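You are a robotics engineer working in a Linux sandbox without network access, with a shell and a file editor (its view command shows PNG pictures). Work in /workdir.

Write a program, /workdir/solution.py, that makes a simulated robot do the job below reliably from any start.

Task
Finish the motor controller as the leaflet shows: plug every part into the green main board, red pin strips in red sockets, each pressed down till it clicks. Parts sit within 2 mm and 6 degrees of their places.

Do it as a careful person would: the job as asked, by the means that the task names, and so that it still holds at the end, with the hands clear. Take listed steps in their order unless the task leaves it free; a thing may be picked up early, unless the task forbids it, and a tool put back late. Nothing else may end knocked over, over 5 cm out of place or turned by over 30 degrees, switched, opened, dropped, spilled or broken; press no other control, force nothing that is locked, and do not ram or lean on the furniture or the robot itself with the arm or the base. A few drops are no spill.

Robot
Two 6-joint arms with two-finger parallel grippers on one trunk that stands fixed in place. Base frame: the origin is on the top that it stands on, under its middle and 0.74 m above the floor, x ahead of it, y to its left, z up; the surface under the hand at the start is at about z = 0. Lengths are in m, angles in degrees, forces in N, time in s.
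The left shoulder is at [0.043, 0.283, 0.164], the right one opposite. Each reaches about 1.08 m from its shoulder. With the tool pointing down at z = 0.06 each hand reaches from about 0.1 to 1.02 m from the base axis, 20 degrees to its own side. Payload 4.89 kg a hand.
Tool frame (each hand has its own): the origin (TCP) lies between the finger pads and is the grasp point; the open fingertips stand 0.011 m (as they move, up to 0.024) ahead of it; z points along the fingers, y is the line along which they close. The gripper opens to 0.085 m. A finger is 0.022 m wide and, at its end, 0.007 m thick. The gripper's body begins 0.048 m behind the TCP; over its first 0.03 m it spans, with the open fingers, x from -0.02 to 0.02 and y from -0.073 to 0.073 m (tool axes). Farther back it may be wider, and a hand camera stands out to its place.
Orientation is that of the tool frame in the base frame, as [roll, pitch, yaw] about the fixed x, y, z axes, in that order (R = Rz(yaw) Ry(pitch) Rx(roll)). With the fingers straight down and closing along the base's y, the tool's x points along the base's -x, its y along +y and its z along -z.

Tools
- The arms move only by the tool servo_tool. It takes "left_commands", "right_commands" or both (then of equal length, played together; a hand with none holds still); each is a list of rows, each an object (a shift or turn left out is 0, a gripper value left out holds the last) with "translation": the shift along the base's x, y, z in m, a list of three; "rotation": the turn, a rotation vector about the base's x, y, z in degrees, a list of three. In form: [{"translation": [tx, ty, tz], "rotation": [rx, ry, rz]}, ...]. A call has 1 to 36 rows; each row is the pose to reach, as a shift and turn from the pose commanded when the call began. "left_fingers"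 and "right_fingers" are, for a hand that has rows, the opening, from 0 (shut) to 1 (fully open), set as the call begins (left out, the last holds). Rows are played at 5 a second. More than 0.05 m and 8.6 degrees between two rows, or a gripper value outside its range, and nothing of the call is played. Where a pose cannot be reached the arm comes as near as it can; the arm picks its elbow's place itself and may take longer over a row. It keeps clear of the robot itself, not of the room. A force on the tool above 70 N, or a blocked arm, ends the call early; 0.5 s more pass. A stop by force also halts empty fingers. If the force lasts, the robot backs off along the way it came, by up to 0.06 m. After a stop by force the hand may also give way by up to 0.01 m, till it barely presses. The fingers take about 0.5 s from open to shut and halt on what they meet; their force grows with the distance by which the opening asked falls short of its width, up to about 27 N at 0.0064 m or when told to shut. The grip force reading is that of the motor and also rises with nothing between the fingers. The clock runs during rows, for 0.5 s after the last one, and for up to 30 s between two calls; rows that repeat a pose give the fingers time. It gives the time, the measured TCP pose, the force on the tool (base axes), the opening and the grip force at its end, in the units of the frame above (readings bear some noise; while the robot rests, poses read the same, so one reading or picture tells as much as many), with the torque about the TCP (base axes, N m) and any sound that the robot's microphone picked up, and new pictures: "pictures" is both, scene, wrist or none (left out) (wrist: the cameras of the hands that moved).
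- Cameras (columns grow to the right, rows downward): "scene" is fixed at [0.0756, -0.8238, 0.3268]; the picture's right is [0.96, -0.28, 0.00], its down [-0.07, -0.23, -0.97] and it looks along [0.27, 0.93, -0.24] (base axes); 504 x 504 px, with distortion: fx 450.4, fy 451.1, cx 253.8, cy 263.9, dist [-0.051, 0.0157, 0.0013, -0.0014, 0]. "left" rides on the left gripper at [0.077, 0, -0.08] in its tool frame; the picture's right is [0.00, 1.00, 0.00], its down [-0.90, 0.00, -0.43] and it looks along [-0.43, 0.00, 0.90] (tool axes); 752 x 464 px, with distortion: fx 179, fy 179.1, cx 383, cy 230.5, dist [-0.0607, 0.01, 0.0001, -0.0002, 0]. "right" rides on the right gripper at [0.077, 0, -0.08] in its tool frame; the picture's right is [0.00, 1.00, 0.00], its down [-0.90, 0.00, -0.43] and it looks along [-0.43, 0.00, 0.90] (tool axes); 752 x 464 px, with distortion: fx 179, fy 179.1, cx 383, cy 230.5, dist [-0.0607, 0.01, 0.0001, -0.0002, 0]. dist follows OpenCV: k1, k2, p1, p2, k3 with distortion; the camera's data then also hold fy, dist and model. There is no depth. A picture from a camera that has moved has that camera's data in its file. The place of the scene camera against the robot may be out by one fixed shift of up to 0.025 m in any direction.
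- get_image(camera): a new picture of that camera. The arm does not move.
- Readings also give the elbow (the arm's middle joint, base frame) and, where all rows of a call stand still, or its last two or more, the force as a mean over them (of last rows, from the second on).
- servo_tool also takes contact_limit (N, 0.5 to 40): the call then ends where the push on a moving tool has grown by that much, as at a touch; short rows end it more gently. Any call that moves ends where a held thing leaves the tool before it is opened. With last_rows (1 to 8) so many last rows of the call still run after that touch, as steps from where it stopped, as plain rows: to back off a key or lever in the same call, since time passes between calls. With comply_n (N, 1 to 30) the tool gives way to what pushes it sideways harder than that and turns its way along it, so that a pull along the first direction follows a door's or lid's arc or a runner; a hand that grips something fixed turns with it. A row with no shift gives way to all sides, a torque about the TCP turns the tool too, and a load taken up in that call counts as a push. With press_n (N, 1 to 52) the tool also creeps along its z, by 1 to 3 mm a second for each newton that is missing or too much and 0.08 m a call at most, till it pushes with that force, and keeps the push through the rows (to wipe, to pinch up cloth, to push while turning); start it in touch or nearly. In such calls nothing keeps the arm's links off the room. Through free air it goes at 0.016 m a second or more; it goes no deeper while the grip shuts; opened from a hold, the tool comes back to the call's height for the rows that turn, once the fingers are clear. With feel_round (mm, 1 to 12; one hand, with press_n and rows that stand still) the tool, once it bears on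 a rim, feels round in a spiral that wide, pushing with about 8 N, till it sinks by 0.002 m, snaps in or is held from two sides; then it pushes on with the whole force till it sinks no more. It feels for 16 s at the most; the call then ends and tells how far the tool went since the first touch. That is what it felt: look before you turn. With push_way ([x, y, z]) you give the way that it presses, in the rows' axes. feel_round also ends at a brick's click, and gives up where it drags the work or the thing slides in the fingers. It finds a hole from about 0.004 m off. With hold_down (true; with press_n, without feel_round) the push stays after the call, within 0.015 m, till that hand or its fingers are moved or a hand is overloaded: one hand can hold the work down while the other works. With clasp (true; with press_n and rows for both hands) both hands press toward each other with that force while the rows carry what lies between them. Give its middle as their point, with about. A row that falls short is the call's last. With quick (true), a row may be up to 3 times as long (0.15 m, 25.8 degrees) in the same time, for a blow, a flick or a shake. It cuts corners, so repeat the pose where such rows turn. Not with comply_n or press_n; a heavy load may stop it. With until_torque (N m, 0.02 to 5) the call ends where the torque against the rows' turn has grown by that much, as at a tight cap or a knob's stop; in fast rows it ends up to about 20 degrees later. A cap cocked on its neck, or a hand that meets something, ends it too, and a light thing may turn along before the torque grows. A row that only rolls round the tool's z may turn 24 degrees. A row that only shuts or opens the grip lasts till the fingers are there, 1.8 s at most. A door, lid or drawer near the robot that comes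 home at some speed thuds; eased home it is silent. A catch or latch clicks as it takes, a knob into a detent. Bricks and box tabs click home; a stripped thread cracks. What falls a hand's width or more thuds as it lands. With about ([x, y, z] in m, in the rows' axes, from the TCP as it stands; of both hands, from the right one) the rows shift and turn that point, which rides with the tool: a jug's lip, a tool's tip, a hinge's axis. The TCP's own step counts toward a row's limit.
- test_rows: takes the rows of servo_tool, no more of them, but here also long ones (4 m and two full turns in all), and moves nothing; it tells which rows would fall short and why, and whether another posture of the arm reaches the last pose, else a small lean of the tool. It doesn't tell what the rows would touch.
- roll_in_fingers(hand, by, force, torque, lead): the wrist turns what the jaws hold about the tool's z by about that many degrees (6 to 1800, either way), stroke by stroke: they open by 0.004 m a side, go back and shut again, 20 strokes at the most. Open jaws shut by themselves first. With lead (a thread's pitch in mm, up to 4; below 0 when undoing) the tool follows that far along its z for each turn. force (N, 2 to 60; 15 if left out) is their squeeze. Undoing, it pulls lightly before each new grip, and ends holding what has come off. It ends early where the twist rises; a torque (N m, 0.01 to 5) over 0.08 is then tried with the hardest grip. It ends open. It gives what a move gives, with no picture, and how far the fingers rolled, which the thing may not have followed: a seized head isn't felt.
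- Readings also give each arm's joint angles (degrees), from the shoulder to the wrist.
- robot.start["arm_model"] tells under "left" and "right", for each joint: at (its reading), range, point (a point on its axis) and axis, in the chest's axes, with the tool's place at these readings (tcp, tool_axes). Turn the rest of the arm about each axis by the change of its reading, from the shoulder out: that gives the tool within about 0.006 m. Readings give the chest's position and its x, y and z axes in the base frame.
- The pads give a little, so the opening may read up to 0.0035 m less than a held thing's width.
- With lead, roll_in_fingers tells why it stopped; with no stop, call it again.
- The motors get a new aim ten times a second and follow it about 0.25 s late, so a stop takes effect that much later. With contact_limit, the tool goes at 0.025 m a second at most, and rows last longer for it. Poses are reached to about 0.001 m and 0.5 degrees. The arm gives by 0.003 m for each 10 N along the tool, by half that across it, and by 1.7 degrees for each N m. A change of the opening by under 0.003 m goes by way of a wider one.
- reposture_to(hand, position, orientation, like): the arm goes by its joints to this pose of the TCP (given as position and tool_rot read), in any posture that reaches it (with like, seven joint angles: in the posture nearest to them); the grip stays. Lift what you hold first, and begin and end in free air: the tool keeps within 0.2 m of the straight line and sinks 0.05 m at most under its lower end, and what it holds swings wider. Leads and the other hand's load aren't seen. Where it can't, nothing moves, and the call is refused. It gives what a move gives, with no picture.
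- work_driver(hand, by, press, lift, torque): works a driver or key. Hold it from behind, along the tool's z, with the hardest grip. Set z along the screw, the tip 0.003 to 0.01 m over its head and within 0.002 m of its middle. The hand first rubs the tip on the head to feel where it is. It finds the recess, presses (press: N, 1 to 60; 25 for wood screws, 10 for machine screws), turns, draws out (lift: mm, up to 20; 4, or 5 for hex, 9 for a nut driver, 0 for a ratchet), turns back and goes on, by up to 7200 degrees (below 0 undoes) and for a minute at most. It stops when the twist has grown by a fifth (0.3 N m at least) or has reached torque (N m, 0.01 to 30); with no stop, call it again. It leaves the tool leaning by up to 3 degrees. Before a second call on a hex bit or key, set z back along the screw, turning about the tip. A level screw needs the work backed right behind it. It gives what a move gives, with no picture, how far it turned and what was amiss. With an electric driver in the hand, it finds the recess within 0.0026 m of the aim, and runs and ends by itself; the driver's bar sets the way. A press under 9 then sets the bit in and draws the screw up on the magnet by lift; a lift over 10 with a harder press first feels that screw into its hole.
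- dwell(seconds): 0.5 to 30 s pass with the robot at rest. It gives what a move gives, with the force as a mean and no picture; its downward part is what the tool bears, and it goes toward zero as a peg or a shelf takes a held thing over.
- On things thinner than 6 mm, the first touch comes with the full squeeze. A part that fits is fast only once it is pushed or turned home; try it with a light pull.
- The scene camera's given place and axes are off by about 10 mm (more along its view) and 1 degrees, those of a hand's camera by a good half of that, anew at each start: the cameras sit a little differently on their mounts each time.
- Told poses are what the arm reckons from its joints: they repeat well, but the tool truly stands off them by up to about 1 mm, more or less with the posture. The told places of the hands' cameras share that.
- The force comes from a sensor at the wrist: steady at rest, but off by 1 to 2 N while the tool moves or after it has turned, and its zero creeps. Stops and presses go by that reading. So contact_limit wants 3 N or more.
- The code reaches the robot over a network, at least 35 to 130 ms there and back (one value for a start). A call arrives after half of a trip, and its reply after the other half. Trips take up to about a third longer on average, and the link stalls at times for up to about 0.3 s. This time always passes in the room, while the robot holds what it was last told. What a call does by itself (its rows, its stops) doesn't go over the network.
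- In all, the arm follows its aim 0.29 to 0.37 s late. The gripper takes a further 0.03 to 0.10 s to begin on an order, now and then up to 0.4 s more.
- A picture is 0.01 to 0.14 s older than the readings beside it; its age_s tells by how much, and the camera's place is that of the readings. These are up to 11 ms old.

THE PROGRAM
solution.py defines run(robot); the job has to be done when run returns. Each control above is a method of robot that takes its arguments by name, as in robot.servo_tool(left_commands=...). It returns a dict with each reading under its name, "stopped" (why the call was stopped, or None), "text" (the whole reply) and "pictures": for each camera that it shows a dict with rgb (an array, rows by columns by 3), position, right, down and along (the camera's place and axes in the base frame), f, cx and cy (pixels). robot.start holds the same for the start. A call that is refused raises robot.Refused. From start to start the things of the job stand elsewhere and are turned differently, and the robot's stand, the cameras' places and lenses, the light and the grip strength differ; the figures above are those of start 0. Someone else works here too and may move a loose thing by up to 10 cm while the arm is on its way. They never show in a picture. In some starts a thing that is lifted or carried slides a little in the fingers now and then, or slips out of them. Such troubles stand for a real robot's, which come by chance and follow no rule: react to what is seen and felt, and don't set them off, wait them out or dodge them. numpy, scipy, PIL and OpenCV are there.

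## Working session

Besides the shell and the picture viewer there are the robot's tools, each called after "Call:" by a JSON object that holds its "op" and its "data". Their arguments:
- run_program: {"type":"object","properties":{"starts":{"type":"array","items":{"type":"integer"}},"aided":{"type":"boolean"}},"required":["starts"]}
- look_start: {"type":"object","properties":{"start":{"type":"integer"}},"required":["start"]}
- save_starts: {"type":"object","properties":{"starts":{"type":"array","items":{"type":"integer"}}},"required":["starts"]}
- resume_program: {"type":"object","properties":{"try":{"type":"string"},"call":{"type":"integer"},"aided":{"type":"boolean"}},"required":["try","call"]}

Start 0 reads:
time: 0.0
left_position: [0.563, 0.2218, 0.2483]
left_tool_rot: [180.0, 0.0, -180.0]
left_force: [0.0, 0.0, 0.0]
left_ft_torque: [0.0, 0.0, 0.0]
left_opening: 0.0851
left_gripper_force: 0.1
left_joint angles: [7.1, 5.9, 0.0, 98.3, 104.2, 90.0, 7.2]
left_elbow: [0.1019, 0.408, 0.587]
right_position: [0.5722, -0.2392, 0.2896]
right_tool_rot: [-180.0, 0.0, 180.0]
right_force: [0.0, 0.0, 0.0]
right_ft_torque: [0.0, 0.0, 0.0]
right_opening: 0.0851
right_gripper_force: 0.0
right_joint angles: [5.2, 5.2, 0.0, 93.0, 98.1, 90.0, 5.1]
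right_elbow: [0.0982, -0.4099, 0.587]
chest position: [0.0, 0.0, 0.1641]
chest axes: [[1.0, 0.0, 0.0], [0.0, 1.0, 0.0], [0.0, 0.0, 1.0]]
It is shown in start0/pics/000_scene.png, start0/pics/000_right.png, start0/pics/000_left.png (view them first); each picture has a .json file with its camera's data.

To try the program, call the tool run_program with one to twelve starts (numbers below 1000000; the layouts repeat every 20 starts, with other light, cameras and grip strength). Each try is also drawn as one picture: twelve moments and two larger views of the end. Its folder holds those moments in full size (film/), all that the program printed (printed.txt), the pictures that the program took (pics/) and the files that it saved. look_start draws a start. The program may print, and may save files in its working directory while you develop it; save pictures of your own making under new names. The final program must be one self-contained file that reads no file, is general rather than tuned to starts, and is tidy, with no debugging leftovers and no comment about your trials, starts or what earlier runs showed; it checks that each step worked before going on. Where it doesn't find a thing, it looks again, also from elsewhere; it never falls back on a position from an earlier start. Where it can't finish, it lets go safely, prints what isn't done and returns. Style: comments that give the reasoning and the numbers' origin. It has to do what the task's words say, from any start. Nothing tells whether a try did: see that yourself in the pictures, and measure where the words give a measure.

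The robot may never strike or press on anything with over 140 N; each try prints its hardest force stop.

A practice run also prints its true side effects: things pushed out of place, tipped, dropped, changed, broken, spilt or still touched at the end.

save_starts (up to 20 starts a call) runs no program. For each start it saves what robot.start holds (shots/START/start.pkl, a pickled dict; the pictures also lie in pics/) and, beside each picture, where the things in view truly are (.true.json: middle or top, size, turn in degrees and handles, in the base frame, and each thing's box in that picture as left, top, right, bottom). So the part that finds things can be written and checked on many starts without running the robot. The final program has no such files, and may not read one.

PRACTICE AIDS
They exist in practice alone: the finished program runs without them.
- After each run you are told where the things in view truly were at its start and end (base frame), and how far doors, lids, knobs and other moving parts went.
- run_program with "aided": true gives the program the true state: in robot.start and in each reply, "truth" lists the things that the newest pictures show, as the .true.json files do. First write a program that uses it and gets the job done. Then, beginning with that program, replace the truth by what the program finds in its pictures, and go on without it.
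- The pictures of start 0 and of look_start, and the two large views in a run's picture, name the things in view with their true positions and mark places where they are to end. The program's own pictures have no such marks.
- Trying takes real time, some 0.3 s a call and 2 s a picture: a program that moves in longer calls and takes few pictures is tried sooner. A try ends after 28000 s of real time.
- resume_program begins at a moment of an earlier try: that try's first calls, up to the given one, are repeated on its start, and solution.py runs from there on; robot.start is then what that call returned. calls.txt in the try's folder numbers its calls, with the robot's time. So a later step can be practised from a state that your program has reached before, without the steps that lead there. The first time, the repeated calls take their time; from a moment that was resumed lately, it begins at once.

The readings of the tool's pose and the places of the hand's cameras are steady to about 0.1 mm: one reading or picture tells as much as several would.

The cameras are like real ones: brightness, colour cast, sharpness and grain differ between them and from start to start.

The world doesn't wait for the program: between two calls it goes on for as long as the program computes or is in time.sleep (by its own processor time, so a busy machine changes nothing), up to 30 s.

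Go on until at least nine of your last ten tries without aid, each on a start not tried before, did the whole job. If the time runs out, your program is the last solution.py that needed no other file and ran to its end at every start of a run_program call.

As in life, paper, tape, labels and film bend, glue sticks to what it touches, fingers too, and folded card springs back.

```bash
cd /workdir; ls -laR . | head -50; cat start0/pics/*.json; nproc; free -g
```

```text
.:
total 16
drwxr-xr-x  4 agent agent 4096 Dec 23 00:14 .
drwxr-xr-x 22 root  root  4096 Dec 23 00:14 ..
drwxr-xr-x  2 agent agent 4096 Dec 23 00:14 pics
drwxr-xr-x  3 agent agent 4096 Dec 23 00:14 start0

./pics:
total 8
drwxr-xr-x 2 agent agent 4096 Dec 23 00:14 .
drwxr-xr-x 4 agent agent 4096 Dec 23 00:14 ..

./start0:
total 12
drwxr-xr-x 3 agent agent 4096 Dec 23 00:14 .
drwxr-xr-x 4 agent agent 4096 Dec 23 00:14 ..
drwxr-xr-x 2 agent agent 4096 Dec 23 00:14 pics

./start0/pics:
total 1348
drwxr-xr-x 2 agent agent   4096 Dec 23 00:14 .
drwxr-xr-x 3 agent agent   4096 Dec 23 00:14 ..
-rw-r--r-- 1 agent agent    268 Jan  1  1970 000_left.json
-rw-r--r-- 1 agent agent 529274 Jan  1  1970 000_left.png
-rw-r--r-- 1 agent agent    273 Jan  1  1970 000_right.json
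-rw-r--r-- 1 agent agent 410536 Jan  1  1970 000_right.png
-rw-r--r-- 1 agent agent    274 Jan  1  1970 000_scene.json
-rw-r--r-- 1 agent agent 411451 Jan  1  1970 000_scene.png
{"position": [0.486, 0.2222, 0.3281], "right": [-0.0009, 1.0, 0.0], "down": [0.9026, 0.0008, 0.4305], "along": [0.4305, 0.0005, -0.9026], "f": 179.0, "cx": 383.0, "cy": 230.5, "fy": 179.1, "dist": [-0.0607, 0.01, 0.0001, -0.0002, 0], "model": "radial", "age_s": 0.036}{"position": [0.4951, -0.2389, 0.3702], "right": [-0.0006, 1.0, 0.0005], "down": [0.9027, 0.0003, 0.4301], "along": [0.4301, 0.0007, -0.9027], "f": 179.0, "cx": 383.0, "cy": 230.5, "fy": 179.1, "dist": [-0.0607, 0.01, 0.0001, -0.0002, 0], "model": "radial", "age_s": 0.044}{"position": [0.0756, -0.8238, 0.3268], "right": [0.9606, -0.278, 0.0], "down": [-0.0673, -0.2325, -0.9703], "along": [0.2697, 0.932, -0.2421], "f": 450.4, "cx": 253.8, "cy": 263.9, "fy": 451.1, "dist": [-0.051, 0.0157, 0.0013, -0.0014, 0], "model": "radial", "age_s": 0.03}2
               total        used        free      shared  buff/cache   available
Mem:               3           0           3           0           0           3
Swap:              0           0           0
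```

View /workdir/start0/pics/000_scene.png

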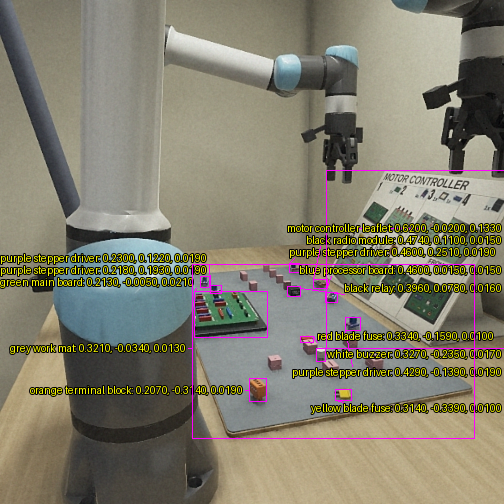

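View /workdir/start0/pics/000_right.png

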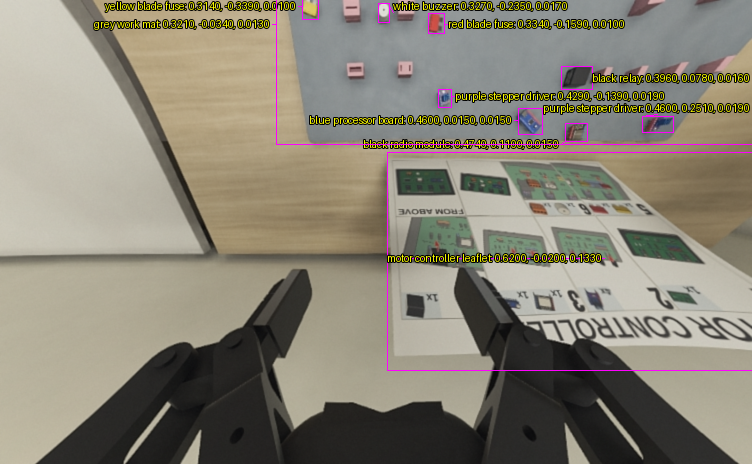

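View /workdir/start0/pics/000_left.png

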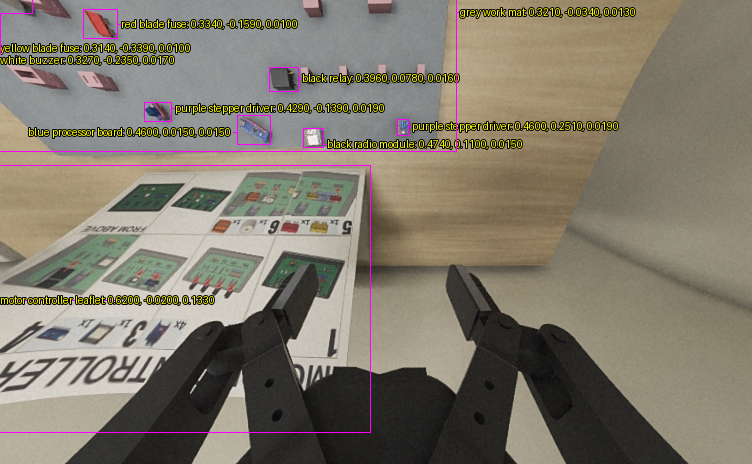

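Call:
{"op": "save_starts", "data": {"starts": [0,1,2,3,4,5,6,7,8,9,10,11,12,13,14,15,16,17,18,19]}}

```text
shots/0: start.pkl, pics/000_scene.true.json, pics/000_right.true.json, pics/000_left.true.json
shots/1: start.pkl, pics/000_scene.true.json, pics/000_right.true.json, pics/000_left.true.json
shots/2: start.pkl, pics/000_scene.true.json, pics/000_right.true.json, pics/000_left.true.json
shots/3: start.pkl, pics/000_scene.true.json, pics/000_right.true.json, pics/000_left.true.json
shots/4: start.pkl, pics/000_scene.true.json, pics/000_right.true.json, pics/000_left.true.json
shots/5: start.pkl, pics/000_scene.true.json, pics/000_right.true.json, pics/000_left.true.json
shots/6: start.pkl, pics/000_scene.true.json, pics/000_right.true.json, pics/000_left.true.json
shots/7: start.pkl, pics/000_scene.true.json, pics/000_right.true.json, pics/000_left.true.json
shots/8: start.pkl, pics/000_scene.true.json, pics/000_right.true.json, pics/000_left.true.json
shots/9: start.pkl, pics/000_scene.true.json, pics/000_right.true.json, pics/000_left.true.json
shots/10: start.pkl, pics/000_scene.true.json, pics/000_right.true.json, pics/000_left.true.json
shots/11: start.pkl, pics/000_scene.true.json, pics/000_right.true.json, pics/000_left.true.json
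shots/12: start.pkl, pics/000_scene.true.json, pics/000_right.true.json, pics/000_left.true.json
shots/13: start.pkl, pics/000_scene.true.json, pics/000_right.true.json, pics/000_left.true.json
shots/14: start.pkl, pics/000_scene.true.json, pics/000_right.true.json, pics/000_left.true.json
shots/15: start.pkl, pics/000_scene.true.json, pics/000_right.true.json, pics/000_left.true.json
shots/16: start.pkl, pics/000_scene.true.json, pics/000_right.true.json, pics/000_left.true.json
shots/17: start.pkl, pics/000_scene.true.json, pics/000_right.true.json, pics/000_left.true.json
shots/18: start.pkl, pics/000_scene.true.json, pics/000_right.true.json, pics/000_left.true.json
shots/19: start.pkl, pics/000_scene.true.json, pics/000_right.true.json, pics/000_left.true.json
```

Call:
{"op": "look_start", "data": {"start": 1}}

```text
time: 0.0
left_position: [0.4987, 0.3569, 0.2622]
left_tool_rot: [-180.0, 0.0, -180.0]
left_force: [0.0, 0.0, 0.0]
left_ft_torque: [0.0, 0.0, 0.0]
left_opening: 0.0851
left_gripper_force: 0.1
left_joint angles: [-9.4, -8.3, 0.0, 110.1, 101.9, 90.0, -9.4]
left_elbow: [0.0011, 0.403, 0.5851]
right_position: [0.541, -0.1503, 0.2732]
right_tool_rot: [-180.0, 0.0, -180.0]
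right_force: [0.0, 0.0, 0.0]
right_ft_torque: [0.0, 0.0, 0.0]
right_opening: 0.0851
right_gripper_force: 0.0
right_joint angles: [15.2, 6.6, 0.0, 93.8, 100.5, 90.0, 15.3]
right_elbow: [0.1061, -0.3999, 0.5861]
chest position: [0.0001, -0.0, 0.1641]
chest axes: [[1.0, 0.0, 0.0], [0.0, 1.0, 0.0], [0.0, 0.0, 1.0]]
pictures: runs/002_start1/pics/000_scene.png, runs/002_start1/pics/000_right.png, runs/002_start1/pics/000_left.png
```

```bash
cd /workdir; cat shots/0/pics/000_scene.true.json; echo; python3 -c "
import pickle
d=pickle.load(open('shots/0/start.pkl','rb'))
for k,v in d.items():
    if k=='pictures':
        for c,p in v.items():
            print(c,{kk:(vv if kk!='rgb' else vv.shape) for kk,vv in p.items()})
    else: print(k,':',v)
"; python3 -c "import cv2,scipy,numpy,sys;print(cv2.__version__,scipy.__version__,numpy.__version__,sys.version)"; pip list 2>/dev/null; which gcc g++ cc
```

```text
{"time_s": 0.0, "things": [{"name": "green main board", "centre": [0.213, -0.005, 0.021], "size": [0.2, 0.144, 0.025], "yaw": 88.0, "tilt": 0, "foot_top_z": [0.008, 0.033], "box": [194, 291, 267, 337]}, {"name": "purple stepper driver", "centre": [0.218, 0.193, 0.019], "size": [0.015, 0.02, 0.021], "yaw": -19.0, "tilt": 0, "foot_top_z": [0.008, 0.029], "box": [200, 276, 209, 287]}, {"name": "purple stepper driver", "centre": [0.23, 0.122, 0.019], "size": [0.015, 0.02, 0.021], "yaw": 49.0, "tilt": 0, "foot_top_z": [0.008, 0.029], "box": [210, 285, 221, 293]}, {"name": "purple stepper driver", "centre": [0.46, 0.251, 0.019], "size": [0.015, 0.02, 0.021], "yaw": 95.0, "tilt": 0, "foot_top_z": [0.008, 0.029], "box": [289, 263, 299, 272]}, {"name": "purple stepper driver", "centre": [0.429, -0.139, 0.019], "size": [0.015, 0.02, 0.021], "yaw": -72.0, "tilt": 0, "foot_top_z":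 [0.008, 0.029], "box": [345, 317, 360, 330]}, {"name": "blue processor board", "centre": [0.46, 0.015, 0.015], "size": [0.046, 0.018, 0.014], "yaw": 55.0, "tilt": 0, "foot_top_z": [0.008, 0.022], "box": [325, 292, 337, 302]}, {"name": "black radio module", "centre": [0.474, 0.11, 0.015], "size": [0.025, 0.024, 0.013], "yaw": 95.0, "tilt": 0, "foot_top_z": [0.008, 0.021], "box": [313, 279, 327, 288]}, {"name": "black relay", "centre": [0.396, 0.078, 0.016], "size": [0.023, 0.016, 0.031], "yaw": -180.0, "tilt": 90, "foot_top_z": [0.008, 0.024], "box": [287, 286, 300, 296]}, {"name": "red blade fuse", "centre": [0.334, -0.159, 0.01], "size": [0.019, 0.005, 0.019], "yaw": -4.0, "tilt": 86, "foot_top_z": [0.007, 0.014], "box": [300, 336, 313, 342]}, {"name": "yellow blade fuse", "centre": [0.314, -0.339, 0.01], "size": [0.019, 0.005, 0.019], "yaw": 71.0, "tilt": 86, "foot_top_z": [0.007, 0.014], "box": [335, 389, 351, 400]}, {"name": "orange terminal block", "centre": [0.207, -0.314, 0.019], "size": [0.021, 0.013, 0.022], "yaw": -76.0, "tilt": 0, "foot_top_z": [0.008, 0.03], "box": [249, 378, 266, 401]}, {"name": "white buzzer", "centre": [0.327, -0.235, 0.017], "size": [0.014, 0.014, 0.017], "yaw": 93.0, "tilt": 0, "foot_top_z": [0.008, 0.025], "box": [316, 348, 325, 361]}, {"name": "motor controller leaflet", "centre": [0.62, -0.02, 0.133], "size": [0.42, 0.193, 0.265], "yaw": -90.0, "tilt": 0, "foot_top_z": [0.0, 0.265], "box": [326, 170, 522, 348]}, {"name": "grey work mat", "centre": [0.321, -0.034, 0.013], "size": [0.68, 0.34, 0.026], "yaw": -89.0, "tilt": 0, "foot_top_z": [0.0, 0.027], "box": [192, 264, 474, 438]}]}
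stopped : None
text : time: 0.0
left_position: [0.563, 0.2218, 0.2483]
left_tool_rot: [180.0, 0.0, -180.0]
left_force: [0.0, 0.0, 0.0]
left_ft_torque: [0.0, 0.0, 0.0]
left_opening: 0.0851
left_gripper_force: 0.1
left_joint angles: [7.1, 5.9, 0.0, 98.3, 104.2, 90.0, 7.2]
left_elbow: [0.1019, 0.408, 0.587]
right_position: [0.5722, -0.2392, 0.2896]
right_tool_rot: [-180.0, 0.0, 180.0]
right_force: [0.0, 0.0, 0.0]
right_ft_torque: [0.0, 0.0, 0.0]
right_opening: 0.0851
right_gripper_force: 0.0
right_joint angles: [5.2, 5.2, 0.0, 93.0, 98.1, 90.0, 5.1]
right_elbow: [0.0982, -0.4099, 0.587]
chest position: [0.0, 0.0, 0.1641]
chest axes: [[1.0, 0.0, 0.0], [0.0, 1.0, 0.0], [0.0, 0.0, 1.0]]
time : 0.0
left_position : [0.563, 0.2218, 0.2483]
left_tool_rot : [180.0, 0.0, -180.0]
left_force : [0.0, 0.0, 0.0]
left_ft_torque : [0.0, 0.0, 0.0]
left_opening : 0.0851
left_gripper_force : 0.1
left_joint angles : [7.1, 5.9, 0.0, 98.3, 104.2, 90.0, 7.2]
left_elbow : [0.1019, 0.408, 0.587]
right_position : [0.5722, -0.2392, 0.2896]
right_tool_rot : [-180.0, 0.0, 180.0]
right_force : [0.0, 0.0, 0.0]
right_ft_torque : [0.0, 0.0, 0.0]
right_opening : 0.0851
right_gripper_force : 0.0
right_joint angles : [5.2, 5.2, 0.0, 93.0, 98.1, 90.0, 5.1]
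right_elbow : [0.0982, -0.4099, 0.587]
chest position : [0.0, 0.0, 0.1641]
chest axes : [[1.0, 0.0, 0.0], [0.0, 1.0, 0.0], [0.0, 0.0, 1.0]]
scene {'position': array([ 0.0756, -0.8238,  0.3268]), 'right': array([ 0.9606, -0.278 ,  0.    ]), 'down': array([-0.0673, -0.2325, -0.9703]), 'along': array([ 0.2697,  0.932 , -0.2421]), 'f': 450.4, 'cx': 253.8, 'cy': 263.9, 'fy': 451.1, 'dist': array([-0.051 ,  0.0157,  0.0013, -0.0014,  0.    ]), 'model': 'radial', 'age_s': 0.03, 'rgb': (504, 504, 3)}
right {'position': array([ 0.4951, -0.2389,  0.3702]), 'right': array([-6.e-04,  1.e+00,  5.e-04]), 'down': array([9.027e-01, 3.000e-04, 4.301e-01]), 'along': array([ 4.301e-01,  7.000e-04, -9.027e-01]), 'f': 179.0, 'cx': 383.0, 'cy': 230.5, 'fy': 179.1, 'dist': array([-0.0607,  0.01  ,  0.0001, -0.0002,  0.    ]), 'model': 'radial', 'age_s': 0.044, 'rgb': (464, 752, 3)}
left {'position': array([0.486 , 0.2222, 0.3281]), 'right': array([-9.e-04,  1.e+00,  0.e+00]), 'down': array([9.026e-01, 8.000e-04, 4.305e-01]), 'along': array([ 4.305e-01,  5.000e-04, -9.026e-01]), 'f': 179.0, 'cx': 383.0, 'cy': 230.5, 'fy': 179.1, 'dist': array([-0.0607,  0.01  ,  0.0001, -0.0002,  0.    ]), 'model': 'radial', 'age_s': 0.036, 'rgb': (464, 752, 3)}
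arm_model : {'left': {'at': [7.14, 5.89, 0.0, 98.33, 104.21, 89.97, 7.18], 'range': [[-170.0, 170.0], [-95.0, 112.0], [0.0, 0.0], [2.0, 164.0], [-66.0, 273.0], [-170.0, 170.0], [-175.0, 175.0]], 'point': [[0.06, 0.42, 0.0], [0.0429, 0.2831, 0.0], [0.0429, 0.2831, 0.0], [0.1024, 0.4076, 0.4228], [0.4795, 0.3604, 0.3265], [0.4637, 0.2344, 0.3265], [0.5629, 0.2219, 0.2265]], 'axis': [[0.0, 0.0, -1.0], [0.1243, 0.9922, 0.0], [0.0, 0.0, 0.0], [0.1243, 0.9922, 0.0], [-0.1243, -0.9922, 0.0], [0.9922, -0.1243, -0.0001], [0.0001, 0.0005, 1.0]], 'slides': [False, False, False, False, False, False, False], 'tcp': [0.5629, 0.2218, 0.0845], 'tool_axes': [[-1.0, -0.0008, 0.0001], [-0.0008, 1.0, -0.0005], [-0.0001, -0.0005, -1.0]]}, 'right': {'at': [5.15, 5.17, 0.0, 92.98, 98.13, 90.0, 5.13], 'range': [[-170.0, 170.0], [-95.0, 112.0], [0.0, 0.0], [2.0, 164.0], [-66.0, 273.0], [-170.0, 170.0], [-175.0, 175.0]], 'point': [[0.06, -0.42, 0.0], [0.0476, -0.2826, 0.0], [0.0476, -0.2826, 0.0], [0.0975, -0.4096, 0.4233], [0.484, -0.3747, 0.3677], [0.4726, -0.2482, 0.3677], [0.5721, -0.2393, 0.2677]], 'axis': [[0.0, 0.0, 1.0], [-0.0898, 0.996, 0.0], [0.0, 0.0, 0.0], [-0.0898, 0.996, 0.0], [0.0898, -0.996, 0.0], [-0.996, -0.0898, 0.0003], [-0.0003, 0.0, -1.0]], 'slides': [False, False, False, False, False, False, False], 'tcp': [0.5721, -0.2392, 0.1257], 'tool_axes': [[-1.0, -0.0004, 0.0003], [-0.0004, 1.0, 0.0], [-0.0003, 0.0, -1.0]]}}
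4.12.0 1.16.1 2.3.5 3.13.15 (main, Aug  5 2026, 12:25:43) [GCC 15.3.0]which: no gcc in (/usr/local/sbin:/usr/local/bin:/usr/sbin:/usr/bin:/sbin:/bin)
which: no g++ in (/usr/local/sbin:/usr/local/bin:/usr/sbin:/usr/bin:/sbin:/bin)
which: no cc in (/usr/local/sbin:/usr/local/bin:/usr/sbin:/usr/bin:/sbin:/bin)
```

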